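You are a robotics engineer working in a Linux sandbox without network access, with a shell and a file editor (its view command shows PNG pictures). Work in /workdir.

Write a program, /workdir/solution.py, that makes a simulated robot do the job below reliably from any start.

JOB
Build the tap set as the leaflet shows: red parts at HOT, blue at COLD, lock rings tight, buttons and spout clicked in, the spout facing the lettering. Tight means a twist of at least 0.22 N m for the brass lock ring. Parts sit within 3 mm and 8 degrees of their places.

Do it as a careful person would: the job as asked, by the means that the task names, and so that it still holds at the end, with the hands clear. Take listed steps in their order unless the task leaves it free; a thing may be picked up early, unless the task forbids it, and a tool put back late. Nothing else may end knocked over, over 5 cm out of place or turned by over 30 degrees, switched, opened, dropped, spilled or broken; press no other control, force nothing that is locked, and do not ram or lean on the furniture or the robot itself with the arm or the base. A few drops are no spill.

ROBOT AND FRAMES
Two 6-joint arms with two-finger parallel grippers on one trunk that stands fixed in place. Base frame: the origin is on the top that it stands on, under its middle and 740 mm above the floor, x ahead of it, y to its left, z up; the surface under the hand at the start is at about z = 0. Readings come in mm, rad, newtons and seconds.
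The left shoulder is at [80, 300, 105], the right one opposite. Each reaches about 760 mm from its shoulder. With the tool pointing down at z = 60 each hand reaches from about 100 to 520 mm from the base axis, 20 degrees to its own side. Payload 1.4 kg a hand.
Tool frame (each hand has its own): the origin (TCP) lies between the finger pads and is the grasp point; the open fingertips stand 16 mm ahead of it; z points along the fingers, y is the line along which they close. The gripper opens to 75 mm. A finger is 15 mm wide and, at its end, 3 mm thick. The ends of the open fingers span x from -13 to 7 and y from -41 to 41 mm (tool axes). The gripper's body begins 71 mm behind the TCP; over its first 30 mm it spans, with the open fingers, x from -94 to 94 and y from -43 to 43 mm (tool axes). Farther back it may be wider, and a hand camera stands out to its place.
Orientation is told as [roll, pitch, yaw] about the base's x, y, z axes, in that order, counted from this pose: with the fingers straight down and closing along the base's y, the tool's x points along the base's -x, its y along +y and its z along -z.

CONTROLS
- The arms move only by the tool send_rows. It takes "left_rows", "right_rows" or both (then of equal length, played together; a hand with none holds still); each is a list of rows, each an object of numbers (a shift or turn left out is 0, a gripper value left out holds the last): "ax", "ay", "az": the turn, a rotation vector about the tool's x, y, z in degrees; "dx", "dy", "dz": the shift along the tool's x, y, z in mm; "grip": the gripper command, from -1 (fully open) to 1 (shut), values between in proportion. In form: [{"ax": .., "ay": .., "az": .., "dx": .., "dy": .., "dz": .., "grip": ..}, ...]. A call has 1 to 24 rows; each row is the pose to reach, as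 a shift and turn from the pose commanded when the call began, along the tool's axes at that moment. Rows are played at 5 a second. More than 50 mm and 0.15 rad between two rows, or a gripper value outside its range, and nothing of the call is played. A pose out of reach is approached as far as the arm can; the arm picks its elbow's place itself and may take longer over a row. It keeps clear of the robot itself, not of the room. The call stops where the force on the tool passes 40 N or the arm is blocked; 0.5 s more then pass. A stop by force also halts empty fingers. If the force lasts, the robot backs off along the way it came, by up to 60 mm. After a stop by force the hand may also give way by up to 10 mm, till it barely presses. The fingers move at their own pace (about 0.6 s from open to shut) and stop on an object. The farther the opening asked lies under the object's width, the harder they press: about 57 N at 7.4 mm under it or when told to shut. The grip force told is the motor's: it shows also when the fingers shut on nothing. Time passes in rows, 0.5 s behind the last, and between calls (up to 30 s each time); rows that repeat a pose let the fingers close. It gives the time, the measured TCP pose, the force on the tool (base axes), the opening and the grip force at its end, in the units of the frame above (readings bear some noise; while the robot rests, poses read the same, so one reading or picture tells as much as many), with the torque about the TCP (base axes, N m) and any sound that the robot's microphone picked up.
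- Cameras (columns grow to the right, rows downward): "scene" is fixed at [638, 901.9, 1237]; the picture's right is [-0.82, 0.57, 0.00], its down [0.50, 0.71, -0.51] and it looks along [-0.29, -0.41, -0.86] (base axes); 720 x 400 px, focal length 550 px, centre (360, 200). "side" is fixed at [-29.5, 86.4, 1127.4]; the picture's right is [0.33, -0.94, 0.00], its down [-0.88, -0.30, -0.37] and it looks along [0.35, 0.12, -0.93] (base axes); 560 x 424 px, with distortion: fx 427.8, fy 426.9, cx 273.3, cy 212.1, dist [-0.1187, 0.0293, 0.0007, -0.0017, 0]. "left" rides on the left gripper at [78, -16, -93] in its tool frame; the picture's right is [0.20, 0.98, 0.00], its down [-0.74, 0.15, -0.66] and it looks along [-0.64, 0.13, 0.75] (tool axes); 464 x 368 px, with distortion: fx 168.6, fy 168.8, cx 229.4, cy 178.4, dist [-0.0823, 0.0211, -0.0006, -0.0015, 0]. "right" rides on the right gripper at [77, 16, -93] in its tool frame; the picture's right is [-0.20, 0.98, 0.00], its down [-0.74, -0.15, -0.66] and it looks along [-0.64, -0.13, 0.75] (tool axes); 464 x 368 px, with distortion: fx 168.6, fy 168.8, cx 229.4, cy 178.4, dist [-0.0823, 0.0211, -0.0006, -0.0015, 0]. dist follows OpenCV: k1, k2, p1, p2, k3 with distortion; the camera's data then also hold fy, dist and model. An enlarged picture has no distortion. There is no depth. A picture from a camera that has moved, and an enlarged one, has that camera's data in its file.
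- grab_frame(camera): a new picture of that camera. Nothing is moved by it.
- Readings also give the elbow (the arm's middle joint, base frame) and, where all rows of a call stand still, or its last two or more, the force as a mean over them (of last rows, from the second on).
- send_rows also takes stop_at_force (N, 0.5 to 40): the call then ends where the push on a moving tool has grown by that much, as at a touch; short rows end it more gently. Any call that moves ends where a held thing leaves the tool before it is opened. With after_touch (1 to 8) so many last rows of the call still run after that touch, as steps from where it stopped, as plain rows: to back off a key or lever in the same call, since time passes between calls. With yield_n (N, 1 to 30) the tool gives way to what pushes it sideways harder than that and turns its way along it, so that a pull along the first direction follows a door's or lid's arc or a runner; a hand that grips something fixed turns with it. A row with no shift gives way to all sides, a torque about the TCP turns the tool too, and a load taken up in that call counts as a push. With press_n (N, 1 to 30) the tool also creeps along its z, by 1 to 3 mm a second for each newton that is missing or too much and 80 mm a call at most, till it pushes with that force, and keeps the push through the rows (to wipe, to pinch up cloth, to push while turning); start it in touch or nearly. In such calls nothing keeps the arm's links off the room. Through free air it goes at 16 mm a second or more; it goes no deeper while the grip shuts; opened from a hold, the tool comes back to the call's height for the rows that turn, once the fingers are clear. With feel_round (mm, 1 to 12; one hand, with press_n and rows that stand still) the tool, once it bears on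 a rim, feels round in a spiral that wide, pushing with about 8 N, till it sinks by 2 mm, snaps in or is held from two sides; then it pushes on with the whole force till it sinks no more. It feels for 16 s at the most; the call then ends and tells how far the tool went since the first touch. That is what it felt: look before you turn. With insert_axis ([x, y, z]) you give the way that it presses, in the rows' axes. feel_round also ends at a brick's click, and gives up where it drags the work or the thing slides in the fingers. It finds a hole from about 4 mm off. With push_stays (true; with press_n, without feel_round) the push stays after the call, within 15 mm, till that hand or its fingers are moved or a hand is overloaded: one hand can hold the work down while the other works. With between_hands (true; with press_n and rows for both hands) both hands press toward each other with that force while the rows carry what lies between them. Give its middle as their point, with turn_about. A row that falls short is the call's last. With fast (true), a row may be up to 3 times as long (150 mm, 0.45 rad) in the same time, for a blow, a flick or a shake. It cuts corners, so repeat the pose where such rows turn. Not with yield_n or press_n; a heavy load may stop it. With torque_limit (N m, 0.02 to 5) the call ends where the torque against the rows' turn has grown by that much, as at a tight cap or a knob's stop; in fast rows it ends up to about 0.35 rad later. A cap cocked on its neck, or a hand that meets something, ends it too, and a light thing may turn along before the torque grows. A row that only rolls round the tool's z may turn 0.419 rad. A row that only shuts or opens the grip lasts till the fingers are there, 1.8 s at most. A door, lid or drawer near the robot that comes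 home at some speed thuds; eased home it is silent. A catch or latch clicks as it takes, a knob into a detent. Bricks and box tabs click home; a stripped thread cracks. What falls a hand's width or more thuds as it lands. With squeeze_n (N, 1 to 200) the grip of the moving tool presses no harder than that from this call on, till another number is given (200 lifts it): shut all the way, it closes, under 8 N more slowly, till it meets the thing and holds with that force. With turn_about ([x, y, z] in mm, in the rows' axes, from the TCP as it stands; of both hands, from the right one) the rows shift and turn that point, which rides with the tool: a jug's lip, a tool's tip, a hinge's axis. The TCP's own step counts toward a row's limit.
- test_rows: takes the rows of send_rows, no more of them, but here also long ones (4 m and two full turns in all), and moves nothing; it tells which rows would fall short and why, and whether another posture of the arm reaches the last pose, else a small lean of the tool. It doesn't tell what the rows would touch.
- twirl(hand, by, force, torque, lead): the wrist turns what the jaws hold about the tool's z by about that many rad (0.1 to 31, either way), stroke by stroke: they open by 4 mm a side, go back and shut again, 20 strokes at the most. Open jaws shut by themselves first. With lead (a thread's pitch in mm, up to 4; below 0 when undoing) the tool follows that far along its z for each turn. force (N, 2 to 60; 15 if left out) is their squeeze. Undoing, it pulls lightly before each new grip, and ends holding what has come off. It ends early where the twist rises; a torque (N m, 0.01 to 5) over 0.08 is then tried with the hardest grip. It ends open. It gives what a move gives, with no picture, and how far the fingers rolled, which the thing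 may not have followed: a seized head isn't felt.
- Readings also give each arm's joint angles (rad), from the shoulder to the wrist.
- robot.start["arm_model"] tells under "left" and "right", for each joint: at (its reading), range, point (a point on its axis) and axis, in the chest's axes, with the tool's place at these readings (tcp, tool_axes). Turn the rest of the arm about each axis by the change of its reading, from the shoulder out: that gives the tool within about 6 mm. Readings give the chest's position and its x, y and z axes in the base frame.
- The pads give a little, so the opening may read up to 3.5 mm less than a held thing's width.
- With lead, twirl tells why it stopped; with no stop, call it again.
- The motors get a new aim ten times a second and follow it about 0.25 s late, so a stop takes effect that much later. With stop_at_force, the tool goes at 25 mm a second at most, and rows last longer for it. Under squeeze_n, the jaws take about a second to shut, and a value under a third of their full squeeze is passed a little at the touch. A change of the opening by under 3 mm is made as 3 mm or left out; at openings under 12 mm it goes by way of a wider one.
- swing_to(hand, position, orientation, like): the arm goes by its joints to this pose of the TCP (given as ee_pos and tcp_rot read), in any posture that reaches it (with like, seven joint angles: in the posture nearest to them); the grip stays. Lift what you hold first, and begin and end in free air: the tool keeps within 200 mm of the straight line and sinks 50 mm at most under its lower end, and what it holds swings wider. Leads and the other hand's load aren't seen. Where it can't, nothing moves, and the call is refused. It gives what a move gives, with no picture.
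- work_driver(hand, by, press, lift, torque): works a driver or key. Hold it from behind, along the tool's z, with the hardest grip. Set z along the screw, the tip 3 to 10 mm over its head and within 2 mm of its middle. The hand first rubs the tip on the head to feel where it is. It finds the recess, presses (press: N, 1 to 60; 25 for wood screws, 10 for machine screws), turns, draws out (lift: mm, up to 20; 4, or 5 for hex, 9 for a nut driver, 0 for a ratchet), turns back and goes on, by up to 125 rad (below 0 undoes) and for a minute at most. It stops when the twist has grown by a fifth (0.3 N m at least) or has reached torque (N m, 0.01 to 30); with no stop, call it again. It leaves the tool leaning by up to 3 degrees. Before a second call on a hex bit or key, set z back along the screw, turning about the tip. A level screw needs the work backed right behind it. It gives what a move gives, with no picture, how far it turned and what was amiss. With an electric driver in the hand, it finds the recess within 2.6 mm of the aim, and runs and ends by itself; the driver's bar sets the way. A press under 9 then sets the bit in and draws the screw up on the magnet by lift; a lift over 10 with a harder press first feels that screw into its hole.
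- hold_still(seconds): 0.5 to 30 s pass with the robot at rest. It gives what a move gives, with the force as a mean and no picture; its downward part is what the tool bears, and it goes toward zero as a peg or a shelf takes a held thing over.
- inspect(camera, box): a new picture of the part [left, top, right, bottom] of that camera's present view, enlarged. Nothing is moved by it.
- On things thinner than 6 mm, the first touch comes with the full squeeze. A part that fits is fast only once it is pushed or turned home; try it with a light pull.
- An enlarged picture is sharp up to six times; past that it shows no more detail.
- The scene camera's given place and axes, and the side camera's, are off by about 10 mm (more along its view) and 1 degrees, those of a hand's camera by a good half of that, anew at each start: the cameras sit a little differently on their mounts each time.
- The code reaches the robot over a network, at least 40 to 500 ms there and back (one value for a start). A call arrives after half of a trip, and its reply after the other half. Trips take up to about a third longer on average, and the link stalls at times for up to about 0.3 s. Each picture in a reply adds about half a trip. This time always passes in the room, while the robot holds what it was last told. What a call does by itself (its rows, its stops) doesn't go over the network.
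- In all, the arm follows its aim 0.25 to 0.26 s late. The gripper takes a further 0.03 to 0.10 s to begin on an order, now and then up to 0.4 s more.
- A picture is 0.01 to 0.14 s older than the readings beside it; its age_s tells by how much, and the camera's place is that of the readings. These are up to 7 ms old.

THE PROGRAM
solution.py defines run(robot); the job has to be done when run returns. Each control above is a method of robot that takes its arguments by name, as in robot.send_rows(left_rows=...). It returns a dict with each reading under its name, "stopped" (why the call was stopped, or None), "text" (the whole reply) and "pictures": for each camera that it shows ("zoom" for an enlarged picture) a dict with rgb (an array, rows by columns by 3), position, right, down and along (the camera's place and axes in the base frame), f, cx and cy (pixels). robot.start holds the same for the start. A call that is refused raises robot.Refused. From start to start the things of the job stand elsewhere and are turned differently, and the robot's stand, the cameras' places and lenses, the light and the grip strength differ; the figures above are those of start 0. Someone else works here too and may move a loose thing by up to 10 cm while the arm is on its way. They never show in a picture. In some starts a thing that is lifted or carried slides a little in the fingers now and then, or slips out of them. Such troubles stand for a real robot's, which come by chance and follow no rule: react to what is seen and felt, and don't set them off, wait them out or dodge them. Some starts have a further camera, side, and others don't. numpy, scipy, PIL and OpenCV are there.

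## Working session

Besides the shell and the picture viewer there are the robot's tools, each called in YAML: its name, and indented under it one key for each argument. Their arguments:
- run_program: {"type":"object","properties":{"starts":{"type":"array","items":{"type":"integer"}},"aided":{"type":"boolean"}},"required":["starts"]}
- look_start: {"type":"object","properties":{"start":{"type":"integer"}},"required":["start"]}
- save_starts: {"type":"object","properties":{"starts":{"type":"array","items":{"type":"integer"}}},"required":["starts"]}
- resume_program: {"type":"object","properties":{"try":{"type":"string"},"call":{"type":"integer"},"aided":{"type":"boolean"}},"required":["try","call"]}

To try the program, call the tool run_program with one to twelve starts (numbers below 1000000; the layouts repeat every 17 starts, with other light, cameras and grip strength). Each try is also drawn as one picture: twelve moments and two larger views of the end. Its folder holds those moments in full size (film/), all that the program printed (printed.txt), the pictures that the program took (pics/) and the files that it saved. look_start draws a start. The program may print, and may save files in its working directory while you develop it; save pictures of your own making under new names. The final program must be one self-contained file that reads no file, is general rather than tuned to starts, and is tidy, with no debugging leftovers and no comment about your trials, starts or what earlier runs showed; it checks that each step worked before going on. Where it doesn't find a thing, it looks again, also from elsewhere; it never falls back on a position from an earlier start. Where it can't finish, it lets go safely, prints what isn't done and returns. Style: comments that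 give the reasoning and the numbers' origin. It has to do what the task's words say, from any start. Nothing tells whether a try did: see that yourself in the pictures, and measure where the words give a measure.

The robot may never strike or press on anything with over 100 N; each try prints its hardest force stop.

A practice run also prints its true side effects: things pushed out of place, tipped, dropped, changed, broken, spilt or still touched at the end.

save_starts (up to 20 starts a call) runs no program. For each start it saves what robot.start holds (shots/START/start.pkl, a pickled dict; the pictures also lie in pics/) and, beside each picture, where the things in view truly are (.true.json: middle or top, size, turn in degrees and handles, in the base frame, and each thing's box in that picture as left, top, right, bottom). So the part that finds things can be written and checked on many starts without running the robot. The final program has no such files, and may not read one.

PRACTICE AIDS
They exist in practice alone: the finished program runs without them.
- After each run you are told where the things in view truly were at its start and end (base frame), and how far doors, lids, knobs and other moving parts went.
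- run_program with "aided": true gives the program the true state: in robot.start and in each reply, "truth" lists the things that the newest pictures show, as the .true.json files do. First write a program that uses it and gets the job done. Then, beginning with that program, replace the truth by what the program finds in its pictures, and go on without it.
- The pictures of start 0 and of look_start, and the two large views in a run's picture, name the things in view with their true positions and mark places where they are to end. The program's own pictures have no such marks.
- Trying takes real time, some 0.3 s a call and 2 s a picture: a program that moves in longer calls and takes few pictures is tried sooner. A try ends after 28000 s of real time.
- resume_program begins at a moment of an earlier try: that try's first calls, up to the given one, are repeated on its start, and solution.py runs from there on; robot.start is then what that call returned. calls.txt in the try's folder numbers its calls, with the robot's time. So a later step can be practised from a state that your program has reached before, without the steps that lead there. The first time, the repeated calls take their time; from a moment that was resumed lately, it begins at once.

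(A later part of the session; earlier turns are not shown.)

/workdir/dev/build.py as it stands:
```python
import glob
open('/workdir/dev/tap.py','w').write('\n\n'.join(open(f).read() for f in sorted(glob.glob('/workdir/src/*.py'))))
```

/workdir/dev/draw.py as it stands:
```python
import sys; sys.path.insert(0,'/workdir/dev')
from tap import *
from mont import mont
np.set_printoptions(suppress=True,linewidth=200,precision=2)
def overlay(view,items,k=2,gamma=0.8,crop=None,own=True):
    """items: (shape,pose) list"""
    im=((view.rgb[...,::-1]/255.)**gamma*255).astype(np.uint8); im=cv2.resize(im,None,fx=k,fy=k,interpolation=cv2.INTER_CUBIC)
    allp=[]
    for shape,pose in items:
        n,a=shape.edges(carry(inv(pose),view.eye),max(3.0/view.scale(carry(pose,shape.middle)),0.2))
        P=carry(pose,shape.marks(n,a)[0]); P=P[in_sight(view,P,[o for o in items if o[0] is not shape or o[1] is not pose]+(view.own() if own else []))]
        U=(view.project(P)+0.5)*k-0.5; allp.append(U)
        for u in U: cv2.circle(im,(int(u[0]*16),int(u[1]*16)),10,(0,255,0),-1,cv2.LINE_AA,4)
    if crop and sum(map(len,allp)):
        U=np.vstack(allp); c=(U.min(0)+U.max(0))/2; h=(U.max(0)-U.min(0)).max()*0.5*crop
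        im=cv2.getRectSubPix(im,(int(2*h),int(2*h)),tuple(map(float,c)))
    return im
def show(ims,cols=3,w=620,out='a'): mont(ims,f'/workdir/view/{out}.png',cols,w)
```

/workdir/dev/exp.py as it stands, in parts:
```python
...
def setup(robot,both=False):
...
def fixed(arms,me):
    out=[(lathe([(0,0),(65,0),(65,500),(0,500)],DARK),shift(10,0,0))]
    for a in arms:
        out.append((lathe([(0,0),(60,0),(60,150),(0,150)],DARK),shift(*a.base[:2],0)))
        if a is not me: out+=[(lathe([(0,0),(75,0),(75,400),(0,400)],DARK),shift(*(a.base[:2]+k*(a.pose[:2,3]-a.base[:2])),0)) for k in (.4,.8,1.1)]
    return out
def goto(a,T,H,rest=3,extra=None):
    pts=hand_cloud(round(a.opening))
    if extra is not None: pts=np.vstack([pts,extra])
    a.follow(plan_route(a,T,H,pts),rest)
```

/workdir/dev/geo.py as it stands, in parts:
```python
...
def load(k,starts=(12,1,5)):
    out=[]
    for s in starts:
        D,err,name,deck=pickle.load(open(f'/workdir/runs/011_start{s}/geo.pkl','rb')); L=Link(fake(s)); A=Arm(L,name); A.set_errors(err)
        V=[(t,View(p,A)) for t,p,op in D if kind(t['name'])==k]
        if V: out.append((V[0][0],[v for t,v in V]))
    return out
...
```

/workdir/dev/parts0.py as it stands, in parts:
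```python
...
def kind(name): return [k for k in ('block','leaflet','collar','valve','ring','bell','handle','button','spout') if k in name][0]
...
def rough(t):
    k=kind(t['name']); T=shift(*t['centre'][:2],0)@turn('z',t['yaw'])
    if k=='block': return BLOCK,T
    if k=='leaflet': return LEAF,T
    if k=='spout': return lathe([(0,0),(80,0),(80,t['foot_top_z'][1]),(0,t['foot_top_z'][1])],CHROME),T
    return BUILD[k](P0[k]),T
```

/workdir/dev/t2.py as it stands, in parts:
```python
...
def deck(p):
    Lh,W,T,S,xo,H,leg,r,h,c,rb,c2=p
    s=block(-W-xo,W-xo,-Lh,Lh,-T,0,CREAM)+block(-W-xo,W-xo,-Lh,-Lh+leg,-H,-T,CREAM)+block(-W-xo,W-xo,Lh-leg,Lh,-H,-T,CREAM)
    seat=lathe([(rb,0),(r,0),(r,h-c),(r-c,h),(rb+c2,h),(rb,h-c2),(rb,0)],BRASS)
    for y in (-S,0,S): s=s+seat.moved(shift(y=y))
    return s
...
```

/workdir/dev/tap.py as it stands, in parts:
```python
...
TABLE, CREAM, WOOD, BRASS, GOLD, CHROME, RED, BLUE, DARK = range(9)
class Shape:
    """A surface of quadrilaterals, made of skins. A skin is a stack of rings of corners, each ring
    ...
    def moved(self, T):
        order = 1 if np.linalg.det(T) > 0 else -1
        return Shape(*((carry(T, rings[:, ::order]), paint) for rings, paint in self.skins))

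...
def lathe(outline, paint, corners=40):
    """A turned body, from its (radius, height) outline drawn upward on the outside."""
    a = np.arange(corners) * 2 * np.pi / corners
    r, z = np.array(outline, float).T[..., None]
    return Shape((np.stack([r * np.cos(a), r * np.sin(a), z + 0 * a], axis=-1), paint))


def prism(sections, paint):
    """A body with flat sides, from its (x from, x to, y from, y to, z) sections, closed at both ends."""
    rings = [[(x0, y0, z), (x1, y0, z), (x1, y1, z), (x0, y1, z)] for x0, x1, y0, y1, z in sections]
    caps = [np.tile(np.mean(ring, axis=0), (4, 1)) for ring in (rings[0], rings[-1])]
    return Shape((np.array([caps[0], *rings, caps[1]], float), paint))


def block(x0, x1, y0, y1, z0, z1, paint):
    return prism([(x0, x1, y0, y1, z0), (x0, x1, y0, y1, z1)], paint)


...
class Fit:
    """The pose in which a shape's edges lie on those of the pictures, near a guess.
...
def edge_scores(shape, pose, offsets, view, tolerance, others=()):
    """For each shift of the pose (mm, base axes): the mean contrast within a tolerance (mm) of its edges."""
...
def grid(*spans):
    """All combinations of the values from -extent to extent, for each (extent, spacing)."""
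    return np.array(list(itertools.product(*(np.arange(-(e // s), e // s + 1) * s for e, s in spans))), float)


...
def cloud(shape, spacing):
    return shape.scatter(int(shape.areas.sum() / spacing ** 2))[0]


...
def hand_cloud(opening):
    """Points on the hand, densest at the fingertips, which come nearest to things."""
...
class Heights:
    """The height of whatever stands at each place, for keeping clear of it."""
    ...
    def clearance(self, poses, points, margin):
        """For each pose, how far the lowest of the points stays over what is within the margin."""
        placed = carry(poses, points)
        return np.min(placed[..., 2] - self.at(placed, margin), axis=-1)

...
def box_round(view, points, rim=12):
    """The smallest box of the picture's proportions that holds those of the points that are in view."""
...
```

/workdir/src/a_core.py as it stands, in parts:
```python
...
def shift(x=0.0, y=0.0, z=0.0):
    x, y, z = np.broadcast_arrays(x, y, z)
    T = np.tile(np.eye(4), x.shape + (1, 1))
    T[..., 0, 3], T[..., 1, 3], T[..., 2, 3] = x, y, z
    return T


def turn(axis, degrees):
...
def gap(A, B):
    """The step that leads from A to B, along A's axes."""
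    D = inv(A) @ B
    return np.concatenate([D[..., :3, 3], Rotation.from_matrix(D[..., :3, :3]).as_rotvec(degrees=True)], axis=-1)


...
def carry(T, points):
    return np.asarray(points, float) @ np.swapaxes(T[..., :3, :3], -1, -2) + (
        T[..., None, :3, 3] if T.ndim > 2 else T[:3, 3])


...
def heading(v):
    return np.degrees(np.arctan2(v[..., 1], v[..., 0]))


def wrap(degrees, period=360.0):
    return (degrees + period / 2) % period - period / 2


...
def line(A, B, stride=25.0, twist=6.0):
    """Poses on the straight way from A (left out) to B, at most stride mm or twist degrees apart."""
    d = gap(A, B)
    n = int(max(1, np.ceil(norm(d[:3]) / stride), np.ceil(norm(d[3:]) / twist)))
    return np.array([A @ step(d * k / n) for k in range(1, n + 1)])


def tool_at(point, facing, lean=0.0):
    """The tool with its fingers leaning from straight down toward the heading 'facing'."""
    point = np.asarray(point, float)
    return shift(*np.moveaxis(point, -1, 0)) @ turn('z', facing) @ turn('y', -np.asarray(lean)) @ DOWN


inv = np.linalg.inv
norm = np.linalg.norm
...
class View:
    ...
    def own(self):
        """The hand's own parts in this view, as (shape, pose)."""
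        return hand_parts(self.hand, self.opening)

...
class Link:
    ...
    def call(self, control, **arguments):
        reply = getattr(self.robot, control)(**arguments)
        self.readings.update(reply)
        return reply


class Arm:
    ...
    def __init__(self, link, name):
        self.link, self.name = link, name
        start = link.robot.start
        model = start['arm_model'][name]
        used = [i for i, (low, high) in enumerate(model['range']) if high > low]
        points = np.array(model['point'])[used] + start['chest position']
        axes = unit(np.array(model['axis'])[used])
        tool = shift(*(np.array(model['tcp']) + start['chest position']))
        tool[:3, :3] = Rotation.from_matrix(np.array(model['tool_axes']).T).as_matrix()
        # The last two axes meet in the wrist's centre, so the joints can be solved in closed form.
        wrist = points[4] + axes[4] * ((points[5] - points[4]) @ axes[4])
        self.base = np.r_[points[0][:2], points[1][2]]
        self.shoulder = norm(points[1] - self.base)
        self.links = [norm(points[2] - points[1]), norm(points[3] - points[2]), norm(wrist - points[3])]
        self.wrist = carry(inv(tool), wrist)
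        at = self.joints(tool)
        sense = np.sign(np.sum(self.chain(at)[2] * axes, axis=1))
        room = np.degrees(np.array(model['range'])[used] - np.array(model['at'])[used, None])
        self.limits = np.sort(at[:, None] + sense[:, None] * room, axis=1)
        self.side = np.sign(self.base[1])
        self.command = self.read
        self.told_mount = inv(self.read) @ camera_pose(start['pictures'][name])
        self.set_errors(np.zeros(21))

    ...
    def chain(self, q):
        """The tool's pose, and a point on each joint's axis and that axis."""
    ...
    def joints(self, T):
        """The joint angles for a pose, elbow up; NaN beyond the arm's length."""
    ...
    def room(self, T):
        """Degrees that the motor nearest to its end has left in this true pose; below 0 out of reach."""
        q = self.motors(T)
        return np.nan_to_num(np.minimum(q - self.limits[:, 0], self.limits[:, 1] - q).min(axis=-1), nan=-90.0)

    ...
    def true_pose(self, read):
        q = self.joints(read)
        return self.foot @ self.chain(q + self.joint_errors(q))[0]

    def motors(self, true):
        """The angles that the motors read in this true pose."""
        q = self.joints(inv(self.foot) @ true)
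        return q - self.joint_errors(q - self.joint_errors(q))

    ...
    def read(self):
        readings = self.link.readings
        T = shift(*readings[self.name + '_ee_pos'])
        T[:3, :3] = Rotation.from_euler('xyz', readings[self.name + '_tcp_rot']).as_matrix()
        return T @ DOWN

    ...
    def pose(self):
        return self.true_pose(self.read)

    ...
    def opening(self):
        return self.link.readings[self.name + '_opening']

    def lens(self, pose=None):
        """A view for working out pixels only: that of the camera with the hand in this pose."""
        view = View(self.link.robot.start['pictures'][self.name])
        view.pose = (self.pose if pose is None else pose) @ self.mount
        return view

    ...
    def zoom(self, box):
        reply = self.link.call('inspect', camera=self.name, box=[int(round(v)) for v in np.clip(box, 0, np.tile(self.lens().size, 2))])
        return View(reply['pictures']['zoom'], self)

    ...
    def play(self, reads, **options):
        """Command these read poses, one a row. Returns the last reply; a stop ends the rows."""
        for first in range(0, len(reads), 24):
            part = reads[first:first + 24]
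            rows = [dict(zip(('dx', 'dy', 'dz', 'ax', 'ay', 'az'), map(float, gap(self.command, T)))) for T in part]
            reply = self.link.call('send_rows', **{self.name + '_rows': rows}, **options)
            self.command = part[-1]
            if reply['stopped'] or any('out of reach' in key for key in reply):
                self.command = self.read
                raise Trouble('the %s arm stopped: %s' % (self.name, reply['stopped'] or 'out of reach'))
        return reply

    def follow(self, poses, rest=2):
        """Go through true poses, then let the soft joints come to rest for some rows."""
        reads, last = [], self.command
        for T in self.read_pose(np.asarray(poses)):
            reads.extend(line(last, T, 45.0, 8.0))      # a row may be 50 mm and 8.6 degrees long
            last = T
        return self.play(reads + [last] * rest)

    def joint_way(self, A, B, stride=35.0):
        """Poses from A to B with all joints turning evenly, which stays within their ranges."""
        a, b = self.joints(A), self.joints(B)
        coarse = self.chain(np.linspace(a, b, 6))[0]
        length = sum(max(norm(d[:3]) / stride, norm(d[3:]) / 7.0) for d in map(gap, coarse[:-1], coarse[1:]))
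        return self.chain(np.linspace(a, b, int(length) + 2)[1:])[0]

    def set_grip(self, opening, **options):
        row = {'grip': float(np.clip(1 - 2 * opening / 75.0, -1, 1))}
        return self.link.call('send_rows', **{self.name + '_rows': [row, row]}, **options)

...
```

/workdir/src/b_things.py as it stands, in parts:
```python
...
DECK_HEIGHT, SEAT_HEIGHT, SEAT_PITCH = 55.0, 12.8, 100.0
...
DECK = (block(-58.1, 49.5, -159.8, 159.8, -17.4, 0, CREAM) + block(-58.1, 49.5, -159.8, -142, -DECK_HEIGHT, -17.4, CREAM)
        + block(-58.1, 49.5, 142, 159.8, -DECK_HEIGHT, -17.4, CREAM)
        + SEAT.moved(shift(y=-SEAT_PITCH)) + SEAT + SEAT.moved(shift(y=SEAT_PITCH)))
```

run_program:
  starts: [12,0,4]

```text
start 12: the program ran to its end; ended at 111 s after 113 calls; force stops 0; side effects: none; picture: runs/013_start12/film.png
truly, at the start (base frame, mm): red valve middle [312.0, 143.0, 38.0], turned -12.0 degrees; silver bell cover middle [295.0, -435.0, 19.0], turned -76.0 degrees; gold cross handle middle [411.0, -645.0, 11.0], turned 105.0 degrees; blue valve middle [184.0, -67.0, 38.0], turned 91.0 degrees; silver bell cover middle [450.0, -219.0, 19.0], turned -100.0 degrees; gold cross handle middle [315.0, -560.0, 11.0], turned 59.0 degrees; gold spout collar middle [163.0, 66.0, 7.0], turned -89.0 degrees; brass lock ring middle [180.0, 238.0, 8.0], turned 177.0 degrees; red button middle [185.0, -18.0, 6.0], turned 175.0 degrees; brass lock ring middle [413.0, 236.0, 8.0], turned -59.0 degrees; blue button middle [235.0, -171.0, 6.0], turned -6.0 degrees; silver spout middle [454.0, 78.0, 14.0], turned 164.0 degrees; tap set leaflet middle [631.0, -249.0, 133.0], turned -81.0 degrees; valve block middle [342.0, 69.0, 13.0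], turned -92.0 degrees
truly, at the end (base frame, mm): red valve middle [312.0, 143.0, 38.0], turned -12.0 degrees; silver bell cover middle [295.0, -435.0, 19.0], turned -76.0 degrees; gold cross handle middle [411.0, -645.0, 11.0], turned 105.0 degrees; blue valve middle [184.0, -67.0, 38.0], turned 91.0 degrees; silver bell cover middle [450.0, -219.0, 19.0], turned -100.0 degrees; gold cross handle middle [315.0, -560.0, 11.0], turned 59.0 degrees; gold spout collar middle [163.0, 66.0, 7.0], turned -89.0 degrees; brass lock ring middle [180.0, 238.0, 8.0], turned 177.0 degrees; red button middle [185.0, -18.0, 6.0], turned 175.0 degrees; brass lock ring middle [413.0, 236.0, 8.0], turned -59.0 degrees; blue button middle [235.0, -171.0, 6.0], turned -6.0 degrees; silver spout middle [454.0, 78.0, 14.0], turned 164.0 degrees; valve block middle [342.0, 69.0, 13.0], turned -92.0 degrees; tap set leaflet middle [631.0, -249.0, 133.0], turned -81.0 degrees
left True
right True
0.79 [5.32 4.63 0.62 0.48 0.31 0.2 ]
0.78 [ 0.16  0.68  1.79  0.29  0.08 -0.23]
0.77 [ 0.36 -0.02  1.08 -0.12 -0.    0.09]
skip -90 0 115
0.78 [ 0.02  0.29  0.05  0.21 -0.    0.05]
0.76 [-0.68  0.   -0.17 -0.15  0.07  0.09]
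0.78 [ 0.06 -0.74  0.14 -0.1   0.21 -0.22]
0.77 [-0.02  1.21 -0.08  0.05  0.06  0.2 ]
errors [-4.33 -2.09  9.47 -0.01  0.13  0.32  0.   -0.23  0.15  0.38  0.69  4.45  0.08  0.02  0.13  0.7  -0.    0.   -3.99 -0.09 -0.61] deck [ 335.35 -199.48   55.  ] -0.029130866656247735 cost 16.274431857022865

start 0: the program ran to its end; ended at 114 s after 107 calls; force stops 0; side effects: none; picture: runs/013_start0/film.png
truly, at the start (base frame, mm): red valve middle [408.0, 296.0, 38.0], turned -75.0 degrees; silver bell cover middle [196.0, 299.0, 19.0], turned 8.0 degrees; gold cross handle middle [221.0, -167.0, 11.0], turned -112.0 degrees; blue valve middle [121.0, 463.0, 38.0], turned 43.0 degrees; silver bell cover middle [314.0, -90.0, 19.0], turned 147.0 degrees; gold cross handle middle [223.0, -69.0, 11.0], turned -10.0 degrees; gold spout collar middle [613.0, 480.0, 7.0], turned 3.0 degrees; brass lock ring middle [361.0, 613.0, 8.0], turned 37.0 degrees; red button middle [118.0, 378.0, 6.0], turned 78.0 degrees; brass lock ring middle [233.0, 543.0, 8.0], turned -80.0 degrees; blue button middle [121.0, 122.0, 6.0], turned -175.0 degrees; silver spout middle [406.0, 413.0, 14.0], turned 96.0 degrees; valve block middle [294.0, 455.0, 13.0], turned -90.0 degrees; tap set leaflet middle [560.0, 102.0, 133.0], turned -88.0 degrees
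truly, at the end (base frame, mm): red valve middle [408.0, 296.0, 38.0], turned -75.0 degrees; silver bell cover middle [196.0, 299.0, 19.0], turned 8.0 degrees; gold cross handle middle [221.0, -167.0, 11.0], turned -112.0 degrees; blue valve middle [121.0, 463.0, 38.0], turned 43.0 degrees; silver bell cover middle [314.0, -90.0, 19.0], turned 147.0 degrees; gold cross handle middle [223.0, -69.0, 11.0], turned -10.0 degrees; gold spout collar middle [613.0, 480.0, 7.0], turned 3.0 degrees; brass lock ring middle [361.0, 613.0, 8.0], turned 37.0 degrees; red button middle [118.0, 378.0, 6.0], turned 78.0 degrees; brass lock ring middle [233.0, 543.0, 8.0], turned -80.0 degrees; blue button middle [121.0, 122.0, 6.0], turned -175.0 degrees; silver spout middle [406.0, 413.0, 14.0], turned 96.0 degrees; valve block middle [294.0, 455.0, 13.0], turned -90.0 degrees; tap set leaflet middle [560.0, 102.0, 133.0], turned -88.0 degrees
left True
right True
0.78 [-0.24  0.63  0.58  0.03  0.36  0.03]
0.77 [ 0.57  0.28  1.05 -0.05 -0.1   0.05]
skip -50 80 125
skip -90 0 115
0.76 [ 0.47  1.2  -0.27 -0.1   0.05  0.21]
0.76 [ 1.53  1.1   0.23  0.44 -0.2   0.32]
0.75 [-0.74  0.56  0.29 -0.07  0.26 -0.16]
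0.77 [0.86 0.62 0.34 0.04 0.01 0.28]
errors [-5.17 -2.34  7.61 -0.15  0.23 -0.06  0.    0.03  0.15  0.51 -1.94  1.98  0.08  0.04  0.23  0.24  0.   -0.   -2.2  -0.15 -0.51] deck [286.25 206.86  55.  ] 0.6105111686998371 cost 16.66538570879711

start 4: the program crashed; ended at 99 s after 90 calls; force stops 0; side effects: none; picture: runs/013_start4/film.png
truly, at the start (base frame, mm): red valve middle [378.0, 172.0, 38.0], turned -134.0 degrees; silver bell cover middle [155.0, -507.0, 19.0], turned 120.0 degrees; gold cross handle middle [506.0, -594.0, 11.0], turned 55.0 degrees; blue valve middle [252.0, -388.0, 38.0], turned 50.0 degrees; silver bell cover middle [315.0, -556.0, 19.0], turned 134.0 degrees; gold cross handle middle [311.0, -679.0, 11.0], turned -101.0 degrees; gold spout collar middle [177.0, 60.0, 7.0], turned -168.0 degrees; brass lock ring middle [189.0, 136.0, 8.0], turned -95.0 degrees; red button middle [145.0, -206.0, 6.0], turned -70.0 degrees; brass lock ring middle [354.0, 55.0, 8.0], turned -17.0 degrees; blue button middle [253.0, -213.0, 6.0], turned -129.0 degrees; silver spout middle [476.0, 8.0, 14.0], turned 50.0 degrees; tap set leaflet middle [629.0, -317.0, 133.0], turned -89.0 degrees; valve block middle [353.0, -33.0, 13.0], turned -86.0 degrees
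truly, at the end (base frame, mm): red valve middle [378.0, 172.0, 38.0], turned -134.0 degrees; silver bell cover middle [155.0, -507.0, 19.0], turned 120.0 degrees; gold cross handle middle [506.0, -594.0, 11.0], turned 55.0 degrees; blue valve middle [252.0, -388.0, 38.0], turned 50.0 degrees; silver bell cover middle [315.0, -556.0, 19.0], turned 134.0 degrees; gold cross handle middle [311.0, -679.0, 11.0], turned -101.0 degrees; gold spout collar middle [177.0, 60.0, 7.0], turned -168.0 degrees; brass lock ring middle [189.0, 136.0, 8.0], turned -95.0 degrees; red button middle [145.0, -206.0, 6.0], turned -70.0 degrees; brass lock ring middle [354.0, 55.0, 8.0], turned -17.0 degrees; blue button middle [253.0, -213.0, 6.0], turned -129.0 degrees; silver spout middle [476.0, 8.0, 14.0], turned 50.0 degrees; valve block middle [353.0, -33.0, 13.0], turned -86.0 degrees; tap set leaflet middle [629.0, -317.0, 133.0], turned -89.0 degrees
left True
right True
0.8 [-0.22 -0.86  0.43 -0.06  0.14 -0.22]
0.79 [ 0.11  1.42  0.63  0.09  0.13 -0.04]
skip -50 80 125
skip -90 0 115
0.78 [-0.13  0.55 -0.06 -0.04 -0.11  0.1 ]
0.77 [ 0.34  1.46  0.86  0.12 -0.06  0.13]
skip -60 -60 110
0.78 [-0.22 -0.54 -0.35  0.03  0.14 -0.2 ]
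errors [-2.92 -0.8   5.38  0.07 -0.17 -0.03  0.   -0.15 -0.07 -5.65  2.34 -2.44  0.03 -0.01  0.06  0.33  0.    0.    0.24  0.14  0.14] deck [ 363.03 -309.46   55.  ] -0.526454402385236 cost 9.549987627083055
Traceback (most recent call last):
  File "solution.py", line 13, in run
    a.play([a.chain(q0+d*k)[0] for k in (1,1,.7,.4,.2,0,0,0)])
    ~~~~~~^^^^^^^^^^^^^^^^^^^^^^^^^^^^^^^^^^^^^^^^^^^^^^^^^^^^
  File "/workdir/dev/tap.py", line 319, in play
    raise Trouble('the %s arm stopped: %s' % (self.name, reply['stopped'] or 'out of reach'))
tap.Trouble: the right arm stopped: out of reach
```

```bash
cd /workdir && python3 - <<'E'
import pickle,numpy as np
np.set_printoptions(suppress=True,linewidth=200,precision=2)
for s in (12,0):
    log,lash=pickle.load(open(f'runs/013_start{s}/log.pkl','rb'))
    print(s, log[0][3])
    for c,r,f,j in log[::3]: print(c[0].round(1),r,r-c,np.array(f))
    for x in lash: print(*x)
E
```

```text
12 [0.389, 0.005, 0.0, 1.59, 1.398, 1.553, -0.082]
0.0 [-0.49 -0.24  0.14 -0.13  0.07  0.06] [-0.49 -0.24  0.14 -0.13  0.07  0.06] [-2.4 -0.3 -2.1]
0.3 [-0.04  0.09  0.1   0.48  0.34  0.27] [-0.34 -0.21 -0.2  -0.12 -0.26 -0.33] [-1.2 -1.5 -0.2]
0.6 [0.63 0.45 0.11 1.2  1.15 1.04] [ 0.03 -0.15 -0.49  0.   -0.05 -0.16] [-0.3 -1.1 -0.9]
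0.9 [0.78 0.6  0.68 1.72 1.71 1.86] [-0.12 -0.3  -0.22 -0.08 -0.09  0.06] [-1.2 -0.9  0.3]
0.8 [0.73 0.76 0.65 1.82 1.72 1.81] [-0.07 -0.04 -0.15  0.22  0.12  0.21] [-0.2  0.  -0.7]
0.5 [0.6  0.72 0.67 1.34 1.23 1.23] [0.1  0.22 0.17 0.34 0.23 0.23] [1.5 0.4 0.2]
0.2 [0.45 0.62 0.49 0.97 0.78 0.57] [0.25 0.42 0.29 0.57 0.38 0.17] [-0.9 -0.3 -2.7]
-0.1 [0.12 0.29 0.17 0.11 0.13 0.03] [0.22 0.39 0.27 0.31 0.33 0.23] [-0.4 -0.5 -1.3]
-0.4 [-0.2  -0.01  0.08 -0.7  -0.55 -0.39] [0.2  0.39 0.48 0.1  0.25 0.41] [-0.6  1.4 -0.4]
-0.7 [-0.43  0.01 -0.61 -0.91 -0.98 -1.06] [0.27 0.71 0.09 0.49 0.42 0.34] [-0.6  0.8 -2. ]
-1.0 [-0.71 -0.49 -0.79 -1.75 -1.64 -1.8 ] [0.29 0.51 0.21 0.25 0.36 0.2 ] [0.7 1.  0.1]
-0.7 [-0.57 -0.65 -0.64 -1.67 -1.35 -1.27] [ 0.13  0.05  0.06 -0.27  0.05  0.13] [2.6 1.  0.4]
-0.4 [-0.31 -0.69 -0.33 -1.42 -0.96 -0.75] [ 0.09 -0.29  0.07 -0.62 -0.16  0.05] [ 0.5 -0.8  0.9]
-0.1 [-0.23 -0.32 -0.36 -0.26 -0.35 -0.36] [-0.13 -0.22 -0.26 -0.06 -0.15 -0.16] [-1.3 -0.6 -0.7]
0 1 [ 0.1  -0.31 -0.15 -0.09 -0.28 -0.15] [ 0.17 -0.05  0.13 -0.07 -0.15 -0.07] [ 0.6  -1.29 -0.07 -0.09  0.02 -0.19]
0 -1 [-0.15 -0.16 -0.15  0.05 -0.23 -0.  ] [-0.14 -0.07  0.14 -0.08 -0.16 -0.09] [-0.05  0.21 -0.01 -0.09  0.02  0.11]
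1 1 [-0.06  0.43 -0.03  0.01 -0.1   0.08] [-0.09 -0.02  0.1  -0.06 -0.13 -0.13] [ 0.2   0.23  0.28 -0.06 -0.    0.05]
1 -1 [ 0.01 -0.66 -0.01 -0.02  0.04  0.16] [-0.16 -0.05  0.1  -0.04 -0.15 -0.13] [-0.04  0.3  -0.33 -0.09  0.02  0.11]
2 1 [-0.12 -0.14  0.59  0.25 -0.07  0.13] [-0.01 -0.02  0.1  -0.06 -0.   -0.11] [0.4  0.32 0.35 0.02 0.02 0.02]
2 -1 [-0.07 -0.03 -0.45  0.2  -0.04  0.13] [-0.04 -0.07  0.13 -0.09  0.   -0.03] [ 0.02  0.24  0.19 -0.03  0.01  0.04]
3 1 [ 0.01 -0.05 -0.01  0.29  0.11  0.1 ] [-0.1  -0.07  0.13 -0.08 -0.1  -0.09] [ 0.15  0.33 -0.14 -0.02  0.03  0.09]
3 -1 [-0.04 -0.12  0.06 -0.23  0.05 -0.  ] [-0.06 -0.    0.06 -0.03 -0.04 -0.11] [-0.01 -0.28  0.17 -0.02  0.03 -0.04]
4 1 [-0.11  0.04 -0.08  0.13  0.36 -0.08] [ 0.   -0.09  0.17 -0.11  0.03 -0.08] [ 0.09  0.22  0.03  0.04  0.04 -0.01]
4 -1 [-0.04  0.02 -0.02  0.02 -0.15 -0.01] [-0.06 -0.06  0.14 -0.06 -0.12 -0.11] [ 0.28 -0.14  0.11 -0.07 -0.    0.05]
5 1 [-0.03  0.03 -0.02  0.11  0.03  0.4 ] [-0.06 -0.07  0.16 -0.08 -0.03 -0.01] [-0.01  0.41  0.33 -0.02  0.04  0.05]
5 -1 [-0.07  0.    0.07  0.11 -0.05 -0.21] [-0.02 -0.05  0.09 -0.03 -0.03 -0.09] [ 0.18  0.15  0.09 -0.05  0.02  0.04]
0 [0.457, -0.178, 0.0, 1.765, 1.401, 1.531, 0.028]
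0.0 [ 0.32 -0.39  0.45 -0.26  0.22  0.26] [ 0.32 -0.39  0.45 -0.26  0.22  0.26] [-0.2  0.5 -0.7]
0.3 [0.42 0.01 0.3  0.29 0.56 0.47] [ 0.12 -0.29 -0.   -0.31 -0.04 -0.13] [-0.1  0.3 -0.2]
0.6 [0.39 0.53 0.22 1.02 0.81 0.95] [-0.21 -0.07 -0.38 -0.18 -0.39 -0.25] [-1.   0.1 -0.1]
0.9 [0.89 0.58 0.44 1.52 1.64 1.56] [-0.01 -0.32 -0.46 -0.28 -0.16 -0.24] [ 0.2 -0.3  1.5]
0.8 [0.9  0.75 0.62 1.8  1.66 1.74] [ 0.1  -0.05 -0.18  0.2   0.06  0.14] [ 0.2 -0.3 -0.4]
0.5 [0.71 0.73 0.65 1.2  1.21 1.32] [0.21 0.23 0.15 0.2  0.21 0.32] [ 0.4  0.6 -0.8]
0.2 [0.54 0.64 0.47 1.04 0.79 0.69] [0.34 0.44 0.27 0.64 0.39 0.29] [-0.7  0.3 -1.8]
-0.1 [ 0.14  0.21  0.42 -0.11  0.2   0.03] [0.24 0.31 0.52 0.09 0.4  0.23] [ 0.5  1.2 -1.9]
-0.4 [-0.22 -0.15 -0.03 -0.43 -0.56 -0.56] [0.18 0.25 0.37 0.37 0.24 0.24] [-0.9  0.5 -0.9]
-0.7 [-0.58 -0.2  -0.73 -0.93 -1.11 -1.07] [ 0.12  0.5  -0.03  0.47  0.29  0.33] [-0.5  0.9  0.1]
-1.0 [-0.63 -0.5  -0.86 -1.3  -1.41 -1.5 ] [0.37 0.5  0.14 0.7  0.59 0.5 ] [-1.1  0.7 -1.9]
-0.7 [-0.73 -0.63 -0.77 -1.48 -1.46 -1.65] [-0.03  0.07 -0.07 -0.08 -0.06 -0.25] [ 1.3 -0.9  0.2]
-0.4 [-0.49 -0.64 -0.72 -1.14 -1.   -1.2 ] [-0.09 -0.24 -0.32 -0.34 -0.2  -0.4 ] [-1.5 -1.2  0.2]
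-0.1 [-0.37 -0.46 -0.37 -0.58 -0.58 -0.47] [-0.27 -0.36 -0.27 -0.38 -0.38 -0.27] [-0.2 -0.3  1.1]
0 1 [ 0.2  -0.2  -0.15 -0.03  0.05 -0.03] [ 0.28 -0.23  0.29 -0.13 -0.01  0.08] [-0.17 -0.58  0.08  0.04  0.05 -0.18]
0 -1 [-0.2  -0.17 -0.14 -0.08  0.05 -0.02] [-0.1  -0.25  0.26 -0.05 -0.02  0.03] [ 0.55  0.69 -0.15  0.04  0.05  0.15]
1 1 [-0.21  0.78 -0.09  0.02 -0.09 -0.04] [ 0.18 -0.2   0.29 -0.11  0.03  0.14] [ 0.05 -0.23  0.54  0.04  0.04 -0.05]
1 -1 [-0.21 -0.22 -0.14  0.1  -0.06 -0.03] [ 0.19 -0.3   0.36 -0.15  0.04  0.08] [ 0.06 -0.07  0.21  0.07  0.03 -0.04]
2 1 [ 0.05  0.01  0.16  0.14  0.08 -0.01] [-0.04 -0.25  0.29 -0.1   0.01  0.12] [ 0.42  0.35  0.14 -0.    0.04  0.1 ]
2 -1 [-0.11 -0.01 -0.43  0.06 -0.07 -0.05] [ 0.15 -0.24  0.28 -0.07  0.07  0.19] [ 0.17  0.09  0.08  0.08  0.02 -0.01]
3 1 [-0.13  0.07 -0.28  0.23 -0.17 -0.07] [ 0.15 -0.25  0.33 -0.13  0.07  0.18] [ 0.55 -0.07  0.3   0.06  0.03 -0.02]
3 -1 [-0.18  0.03 -0.22 -0.42 -0.18 -0.  ] [ 0.19 -0.18  0.26 -0.08  0.12  0.13] [ 0.06  0.16  0.03  0.05  0.03 -0.04]
4 1 [-0.09  0.01 -0.2   0.09  0.23 -0.03] [ 0.1  -0.21  0.32 -0.1   0.1   0.07] [0.51 0.19 0.24 0.05 0.01 0.02]
4 -1 [ 0.02  0.09 -0.2   0.14 -0.17 -0.1 ] [ 0.02 -0.29  0.34 -0.15 -0.04  0.09] [ 0.3  -0.06  0.23 -0.01  0.07  0.05]
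5 1 [-0.01  0.   -0.13  0.05  0.02  0.45] [ 0.07 -0.22  0.28 -0.06  0.02  0.12] [ 0.31 -0.02  0.23  0.03  0.05  0.08]
5 -1 [-0.    0.04 -0.12  0.09 -0.06 -0.11] [ 0.03 -0.24  0.29 -0.09 -0.07 -0.03] [ 0.27 -0.04  0.21 -0.01  0.06 -0.01]
```

```bash
cd /workdir && cat >> src/b_things.py <<'E'
BLOCK = block(-35, 35, -100, 100, 0, 26, WOOD)
LEAFLET = prism([(-210, 210, -96.5, 96, 0), (-210, 210, 90, 96.5, 265)], CREAM)


def valve_shape(colour):
    body = [(0, 0), (8.1, 0), (8.9, 0.8), (8.9, 7.9), (8.9, 22), (12.5, 22), (12.5, 25), (7, 25), (7, 31.9), (5, 34), (5, 44), (0, 44)]
    return (lathe(body, [colour] * 3 + [BRASS] * 4 + [colour] * 2 + [BRASS] * 2, 32)
            + prism([(-3.5, 3.5, -3.5, 3.5, 44), (-3.5, 3.5, -3.5, 3.5, 63.8), (-2.6, 2.6, -2.6, 2.6, 66.3)], BRASS)
            + lathe([(2.6, 66.3), (2.6, 75.2), (1.8, 76), (0, 76)], BRASS, 16))


def handle_shape():
    shape = lathe([(5, 0), (10.1, 0), (10.1, 4), (13.8, 6), (16.6, 11), (16.7, 15.5), (14.8, 21), (9, 22), (6, 22)], GOLD, 32)
    shape += Shape((np.array([[(-k, -k, z), (k, -k, z), (k, k, z), (-k, k, z)] for k, z in ((6, 22), (3.75, 22), (3.75, 0))], float), GOLD))
    arm = lathe([(3.9, 13), (5.6, 24), (4.5, 27), (0, 28.3)], CHROME, 16).moved(shift(z=13.5) @ turn('y', 90))
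    return sum((arm.moved(turn('z', a)) for a in (0, 90, 180, 270)), shape)


SPOUT_RISE, SPOUT_BEND, SPOUT_ARC = 81.7, 39.5, 148.3


def along_spout(degrees):
    """The frame on the spout's tube this far round its bend, with z along the tube."""
    return shift(x=-SPOUT_BEND, z=SPOUT_RISE) @ turn('y', -np.asarray(degrees, float)) @ shift(x=SPOUT_BEND)


def spout_shape():
    foot = lathe([(0, 0), (7.7, 0), (8.9, 1.2), (8.9, 21), (16.3, 21), (16.3, 23), (10.5, 27), (10.5, SPOUT_RISE)], [BRASS] * 3 + [CHROME] * 4, 24)
    bend = Shape((carry(along_spout(np.linspace(0, SPOUT_ARC, 15)), carry(turn('z', np.arange(24) * 15), [(10.5, 0, 0)])[:, 0]), CHROME))
    return foot + bend + lathe([(10.5, 0), (12, 0), (12, 14.3), (0, 14.3)], GOLD, 24).moved(along_spout(SPOUT_ARC))


class Kind:
    """A kind of part. Its frame has the origin in the middle of its underside, and z up as it is fitted.

    period: the turn about z after which it looks the same (0 for a round one); grip: the height of
    the TCP and the part's width where it is taken; home: the height of its underside over the deck.
    """

    def __init__(self, name, shape, period, grip, home):
        self.name, self.shape, self.period, self.grip, self.home = name, shape, period, grip, home


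RED_VALVE, BLUE_VALVE = (Kind(name + ' valve', valve_shape(colour), 90, (59, 7), SEAT_HEIGHT - 22) for name, colour in (('red', RED), ('blue', BLUE)))
RING = Kind('lock ring', lathe([(14, 0), (17.8, 0), (18, 15), (17, 16), (7.6, 16), (7.6, 13), (14, 13)], BRASS), 0, (17, 36), 2.8)
BELL = Kind('bell cover', lathe([(20, 0), (27, 0), (27, 2.9), (22.4, 5.9), (22.5, 22), (20.8, 27.5), (18.7, 32.5), (13.6, 36.8), (5.5, 38), (5.5, 36)], CHROME), 0, (22, 45), 0)
HANDLE = Kind('cross handle', handle_shape(), 90, (18, 56), 38)
RED_BUTTON, BLUE_BUTTON = (Kind(name + ' button', lathe([(0, 0), (8.5, 0), (8.5, 11), (7.2, 12.5), (0, 12.5)], colour, 32), 0, (16.5, 17), 57)
                           for name, colour in (('red', RED), ('blue', BLUE)))
COLLAR = Kind('collar', lathe([(14.05, 0), (27, 0), (27, 8.9), (18.9, 14), (14.05, 14), (14.05, 0)], GOLD), 0, (16, 54), 0)
SPOUT = Kind('spout', spout_shape(), 360, (0, 21), SEAT_HEIGHT - 21)
E
python3 - <<'E'
s=open('/workdir/src/a_core.py').read()
s=s.replace('''    def joint_way(self''','''    def settle(self, goal, within=0.7, tries=3):
        """Come to rest close to a true pose. A sway that dies away leaves each joint in the middle of
        its friction; what is left then is the arm's sag, which the next sway aims beyond."""
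        q = self.motors(goal)
        way = list(line(self.command, self.chain(q + self.sag)[0], 25.0, 6.0))
        for _ in range(tries):
            sways = np.multiply.outer([1, -0.85, 0.7, -0.55, 0.4, -0.25, 0, 0], [0.5, 0.7, 0.6, 0.8, 0.8, 0.8])
            self.play(way + list(self.chain(q + self.sag + sways)[0]))
            way = []
            if norm(gap(self.pose, goal)[:3]) < within:
                break
            self.sag = np.clip(self.sag + 0.6 * (q - self.joints(self.read)), -2, 2)

    def joint_way(self''')
s=s.replace('''        self.command = self.read
        self.told''','''        self.command, self.sag = self.read, np.zeros(6)
        self.told''')
open('/workdir/src/a_core.py','w').write(s)
E
python3 dev/build.py
cat > dev/man.py <<'E'
"""first manipulation trials"""
from exp import *
import draw
KIND={'red valve':RED_VALVE,'blue valve':BLUE_VALVE,'silver bell cover':BELL,'gold cross handle':HANDLE,'gold spout collar':COLLAR,'brass lock ring':RING,'red button':RED_BUTTON,'blue button':BLUE_BUTTON,'silver spout':SPOUT}
class Thing:
    def __init__(s,kind,shape,pose): s.kind,s.shape,s.pose=kind,shape,pose
def things_of(tr):
    out=[]
    for t in tr:
        k=KIND.get(t['name']); sh,T=rough(t); out.append(Thing(k,k.shape if k and k is not SPOUT else sh,T))
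    return out
N=[0]
def snap(name,view,items):
    N[0]+=1; cv2.imwrite(f'{N[0]:02d}_{name}.jpg',draw.overlay(view,items,k=1)[::-1,::-1])
def say(a,r,tag=''):
    print('  ',tag,'t%.0f'%r['clock'],'op',r[a.name+'_opening'],'F',np.round(r[a.name+'_ft_force'],1),{k:v for k,v in r.items() if not k.startswith(('left_','right_','chest','clock','text','pictures','truth')) and v is not None})
def zoom_on(a,shape,pose,pad=8):
    return a.zoom(box_round(a.lens(),carry(pose,shape.middle+grid((1,1),(1,1),(1,1))*((shape.high-shape.low)/2+pad)),2))
def spot(th,view,span,others=()):
    offs=grid((span,1),(span,1),(0,1)); best=[]
    for yaw in (np.arange(0,th.kind.period,10) if th.kind.period else [0]):
        T=th.pose@turn('z',yaw); sc=edge_scores(th.shape,T,offs,view,.7,view.own()); best.append((sc.max(),shift(*offs[sc.argmax()])@T))
    return max((Fit(th.shape,T,[view],[2,2,1,.3,.3,5],(1,.6,.3,.2)) for s,T in sorted(best,key=lambda x:-x[0])[:2]),key=lambda f:f.quality)
class Job:
    def __init__(s,robot):
        s.L,s.arms,s.C,s.a=setup(robot); s.things=things_of(robot.start['truth']); s.mounted=[]
    def heights(s,skip=None):
        return Heights([(t.shape,t.pose) for t in s.things if t is not skip]+[(DECK,s.C.deck)]+fixed(s.arms,s.a))
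    def grasp_for(s,th,H,spin=0,zg=None,opening=None):
        a=s.a; k=th.kind; c=carry(th.pose,[0,0,zg or k.grip[0]]); f0=heading(c-a.base)
        fs=heading(th.pose[:,0])+spin+np.arange(0,360,k.period or 10)
        f,l=np.array(list(itertools.product(fs,(0,8,16,24,32)))).T
        T=tool_at(np.tile(c,(len(f),1)),f,l); T=shift(z=0*l+0)@T
        T=T@shift(z=0*l+(14-14*np.cos(np.radians(l)))*0)
        ok=(a.room(T)>4)&(a.room(T@shift(z=-45))>4)
        cl=H.clearance(T,hand_cloud(opening),5); tip=H.clearance(T,hand_cloud(opening)[hand_cloud(opening)[:,2]<0],8)
        cost=l+abs(wrap(f-f0))*.2+np.maximum(8-tip,0)*10+1e3*~ok+1e3*(cl<-.5); i=cost.argmin(); print('  grasp',f[i]-f0,l[i],cl[i],tip[i],cost[i]); return T[i]
    def pick(s,th,spin=0,zg=None,width=None,squeeze=200):
        a=s.a; k=th.kind; width=width or k.grip[1]; op=min(75,width+22); H=s.heights(th); print('PICK',k.name)
        T=s.grasp_for(th,H,spin,zg,op); a.set_grip(op,squeeze_n=squeeze); goto(a,T@shift(z=-45),s.heights()); a.settle(T@shift(z=-45),2,1)
        v=zoom_on(a,th.shape,th.pose); f=spot(th,v,8); print('  seen',round(f.quality,2),gap(th.pose,f.pose),f.errors); th.pose=f.pose; snap('seen',v,[(th.shape,th.pose)])
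        T=s.grasp_for(th,H,spin,zg,op); a.follow(line(a.pose,T@shift(z=-12)),0); a.settle(T@shift(z=-6),1.0); a.follow([T],3); print('  at',gap(T,a.pose))
        r=a.set_grip(0); say(a,r,'shut'); held=inv(a.pose)@th.pose; held[1,3]=0
        a.follow(line(a.pose,shift(z=25)@a.pose@shift(z=-25)),3)
        s.held=held; s.in_hand(th,'lift')
    def in_hand(s,th,tag):
        a=s.a; v=zoom_on(a,th.shape,a.pose@s.held,4); f=Fit(th.shape,a.pose@s.held,[v],[2,2,2,3,3,4],(2,1,.6,.3,.2))
        print('  hand',tag,'op',a.opening,round(f.quality,2),gap(a.pose@s.held,f.pose),f.errors,'held',(inv(a.pose)@f.pose)[:3,3]); s.held=inv(a.pose)@f.pose; snap(tag,v,[(th.shape,f.pose)]); return v
    def target(s,y,over,others):
        a=s.a; base=s.C.deck@shift(y=y); sh=DECK.moved(shift(y=-y))
        for t in s.mounted:
            if abs(gap(base,t.pose)[1])<20: sh=sh+t.shape.moved(inv(base)@t.pose)
        v=a.zoom(box_round(a.lens(),carry(base,grid((30,30),(30,30),(0,1)).tolist()+[[0,0,over]]),4))
        f=Fit(sh,base,[v],[2,2,1,.3,.3,.3],(2,1,.6,.3,.2),others=others); print('  target',round(f.quality,2),gap(base,f.pose),f.errors); snap('target',v,[(sh,f.pose)]); return f.pose
    def hover(s,th,y,entry):
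        a=s.a; k=th.kind; H=s.heights(th); base=s.C.deck@shift(y=y); yaws=np.arange(0,360,k.period or 10.)
        T=base@shift(z=entry+8)@turn('z',yaws)@inv(s.held); E=base@shift(z=k.home)@turn('z',yaws)@inv(s.held)
        cost=abs(wrap(heading(-T[:,:,0])-heading(base[:3,3]-a.base)))+1e3*(np.minimum(a.room(T),a.room(E))<3); yaw=yaws[cost.argmin()]; print('  hover',cost.min(),a.room(T)[cost.argmin()])
        T=T[cost.argmin()]; goto(a,T,H,0,carry(s.held,cloud(th.shape,6.))); a.settle(T,1.5,1)
        s.in_hand(th,'hover'); base=s.target(y,entry,[(th.shape,a.pose@s.held)])
        s.base=base@turn('z',yaw); a.settle(s.base@shift(z=entry+4)@inv(s.held)); s.where('settled')
    def where(s,tag): print('  ',tag,gap(s.base,s.a.pose@s.held))
    def feel(s,press,rad=4,rows=3):
        a=s.a; axis=(inv(a.command)[:3,:3]@(a.read@inv(a.pose))[:3,:3]@-s.base[:3,2]).tolist()
        r=s.L.call('send_rows',**{a.name+'_rows':[{}]*rows},press_n=press,feel_round=rad,insert_axis=axis); say(a,r,'feel'); s.where('felt'); s.resync(); return r
    def resync(s):
        a=s.a; r=s.L.call('send_rows',**{a.name+'_rows':[{}]}); a.command=a.read
    def down(s,z,rest=3,stride=3):
        a=s.a; a.follow(line(a.true_pose(a.command),s.base@shift(z=z)@inv(s.held),stride),rest); say(a,s.L.readings|{'stopped':None},'down'); s.where('down')
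    def release(s,th,up=60):
        a=s.a; th.pose=a.pose@s.held; T=a.pose; a.set_grip(min(75,a.opening+14)); a.follow(line(T,T@shift(z=-up*.5))); 
        v=zoom_on(a,th.shape,th.pose); f=Fit(th.shape,th.pose,[v],[2,2,3,2,2,4],(2,1,.6,.3,.2),others=[(DECK,s.C.deck)]+[(t.shape,t.pose) for t in s.mounted if t is not th]); print('  after',round(f.quality,2),gap(s.base,f.pose)); snap('after',v,[(th.shape,f.pose)])
        th.pose=f.pose; s.mounted.append(th); a.follow(line(a.pose,T@shift(z=-up)),0)
    def get(s,k,i=0): return sorted([t for t in s.things if t.kind is k and t not in s.mounted],key=lambda t:norm(t.pose[:3,3]-s.a.base))[i]
E
cat > solution.py <<'E'
import sys; sys.path.insert(0,'/workdir/dev')
from man import *
def run(robot):
    J=Job(robot); a=J.a
    th=J.get(BLUE_VALVE); J.pick(th); J.hover(th,-100,SEAT_HEIGHT); J.down(SEAT_HEIGHT-5); J.down(th.kind.home-3); J.release(th)
    th=J.get(RING); J.pick(th); J.hover(th,-100,67); J.down(50); J.down(20); J.down(5); J.release(th,80)
E
```

```text
(no output)
```

run_program:
  starts: [12]
  aided: true

```text
start 12: the program crashed; ended at 83 s after 61 calls; force stops 0; side effects: none; picture: runs/014_start12/film.png
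truly, at the start (base frame, mm): red valve middle [312.0, 143.0, 38.0], turned -12.0 degrees; silver bell cover middle [295.0, -435.0, 19.0], turned -76.0 degrees; gold cross handle middle [411.0, -645.0, 11.0], turned 105.0 degrees; blue valve middle [184.0, -67.0, 38.0], turned 91.0 degrees; silver bell cover middle [450.0, -219.0, 19.0], turned -100.0 degrees; gold cross handle middle [315.0, -560.0, 11.0], turned 59.0 degrees; gold spout collar middle [163.0, 66.0, 7.0], turned -89.0 degrees; brass lock ring middle [180.0, 238.0, 8.0], turned 177.0 degrees; red button middle [185.0, -18.0, 6.0], turned 175.0 degrees; brass lock ring middle [413.0, 236.0, 8.0], turned -59.0 degrees; blue button middle [235.0, -171.0, 6.0], turned -6.0 degrees; silver spout middle [454.0, 78.0, 14.0], turned 164.0 degrees; tap set leaflet middle [631.0, -249.0, 133.0], turned -81.0 degrees; valve block middle [342.0, 69.0, 13.0], turned -92.0 degrees
truly, at the end (base frame, mm): red valve middle [312.0, 143.0, 38.0], turned -12.0 degrees; silver bell cover middle [295.0, -435.0, 19.0], turned -76.0 degrees; gold cross handle middle [411.0, -645.0, 11.0], turned 105.0 degrees; blue valve middle [339.0, -300.0, 86.0], turned -1.0 degrees; silver bell cover middle [450.0, -219.0, 19.0], turned -100.0 degrees; gold cross handle middle [315.0, -560.0, 11.0], turned 59.0 degrees; gold spout collar middle [163.0, 66.0, 7.0], turned -89.0 degrees; brass lock ring middle [180.0, 238.0, 8.0], turned 177.0 degrees; red button middle [185.0, -18.0, 6.0], turned 175.0 degrees; brass lock ring middle [413.0, 236.0, 8.0], turned -59.0 degrees; blue button middle [235.0, -171.0, 6.0], turned -6.0 degrees; silver spout middle [454.0, 78.0, 14.0], turned 164.0 degrees; valve block middle [342.0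, 69.0, 13.0], turned -92.0 degrees
 about the tool's z of": [2.269, -2.269], '2.42 times; it has an f, cx and cy of its own': '', "right joints allow a turn about the tool's z of": [2.269, -2.094], '2.45 times; it has an f, cx and cy of its own': '', 'taken': '', '2.32 times; it has an f, cx and cy of its own': '', '2.90 times; it has an f, cx and cy of its own': '', '2.05 times; it has an f, cx and cy of its own': '', '3.08 times; it has an f, cx and cy of its own': '', '2.76 times; it has an f, cx and cy of its own': '', '2.51 times; it has an f, cx and cy of its own': '', '1.88 times; it has an f, cx and cy of its own': '', '2.14 times; it has an f, cx and cy of its own': '', '3.25 times; it has an f, cx and cy of its own': '', '2.00 times; it has an f, cx and cy of its own': '', '2.67 times; it has an f, cx and cy of its own': '', '2.08 times; it has an f, cx and cy of its own': '', '1.81 times; it has an f, cx and cy of its own': '', '2.26 times; it has an f, cx and cy of its own': '', '3.79 times; it has an f, cx and cy of its own': '', '3.28 times; it has an f, cx and cy of its own': '', '4.79 times; it has an f, cx and cy of its own': ''}
   down [ 0.26  0.35 -9.18 -0.01 -0.22  0.01]
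  after 0.69 [-0.24 -0.23 -8.72  0.    0.11 -3.45]
PICK lock ring
  grasp 359.58858007377967 24.0 -395.9255333913353 -383.5586116467051 4939.668400452296
Traceback (most recent call last):
  File "solution.py", line 6, in run
    th=J.get(RING); J.pick(th); J.hover(th,-100,67); J.down(50); J.down(20); J.down(5); J.release(th,80)
                    ~~~~~~^^^^
  File "/workdir/dev/man.py", line 40, in pick
    T=s.grasp_for(th,H,spin,zg,op); a.set_grip(op,squeeze_n=squeeze); goto(a,T@shift(z=-45),s.heights()); a.settle(T@shift(z=-45),2,1)
                                                                      ~~~~^^^^^^^^^^^^^^^^^^^^^^^^^^^^^^
  File "/workdir/dev/exp.py", line 49, in goto
    a.follow(plan_route(a,T,H,pts),rest)
    ~~~~~~~~^^^^^^^^^^^^^^^^^^^^^^^^^^^^
  File "/workdir/dev/tap.py", line 328, in follow
    return self.play(reads + [last] * rest)
           ~~~~~~~~~^^^^^^^^^^^^^^^^^^^^^^^
  File "/workdir/dev/tap.py", line 319, in play
    raise Trouble('the %s arm stopped: %s' % (self.name, reply['stopped'] or 'out of reach'))
tap.Trouble: the right arm stopped: out of reach
```

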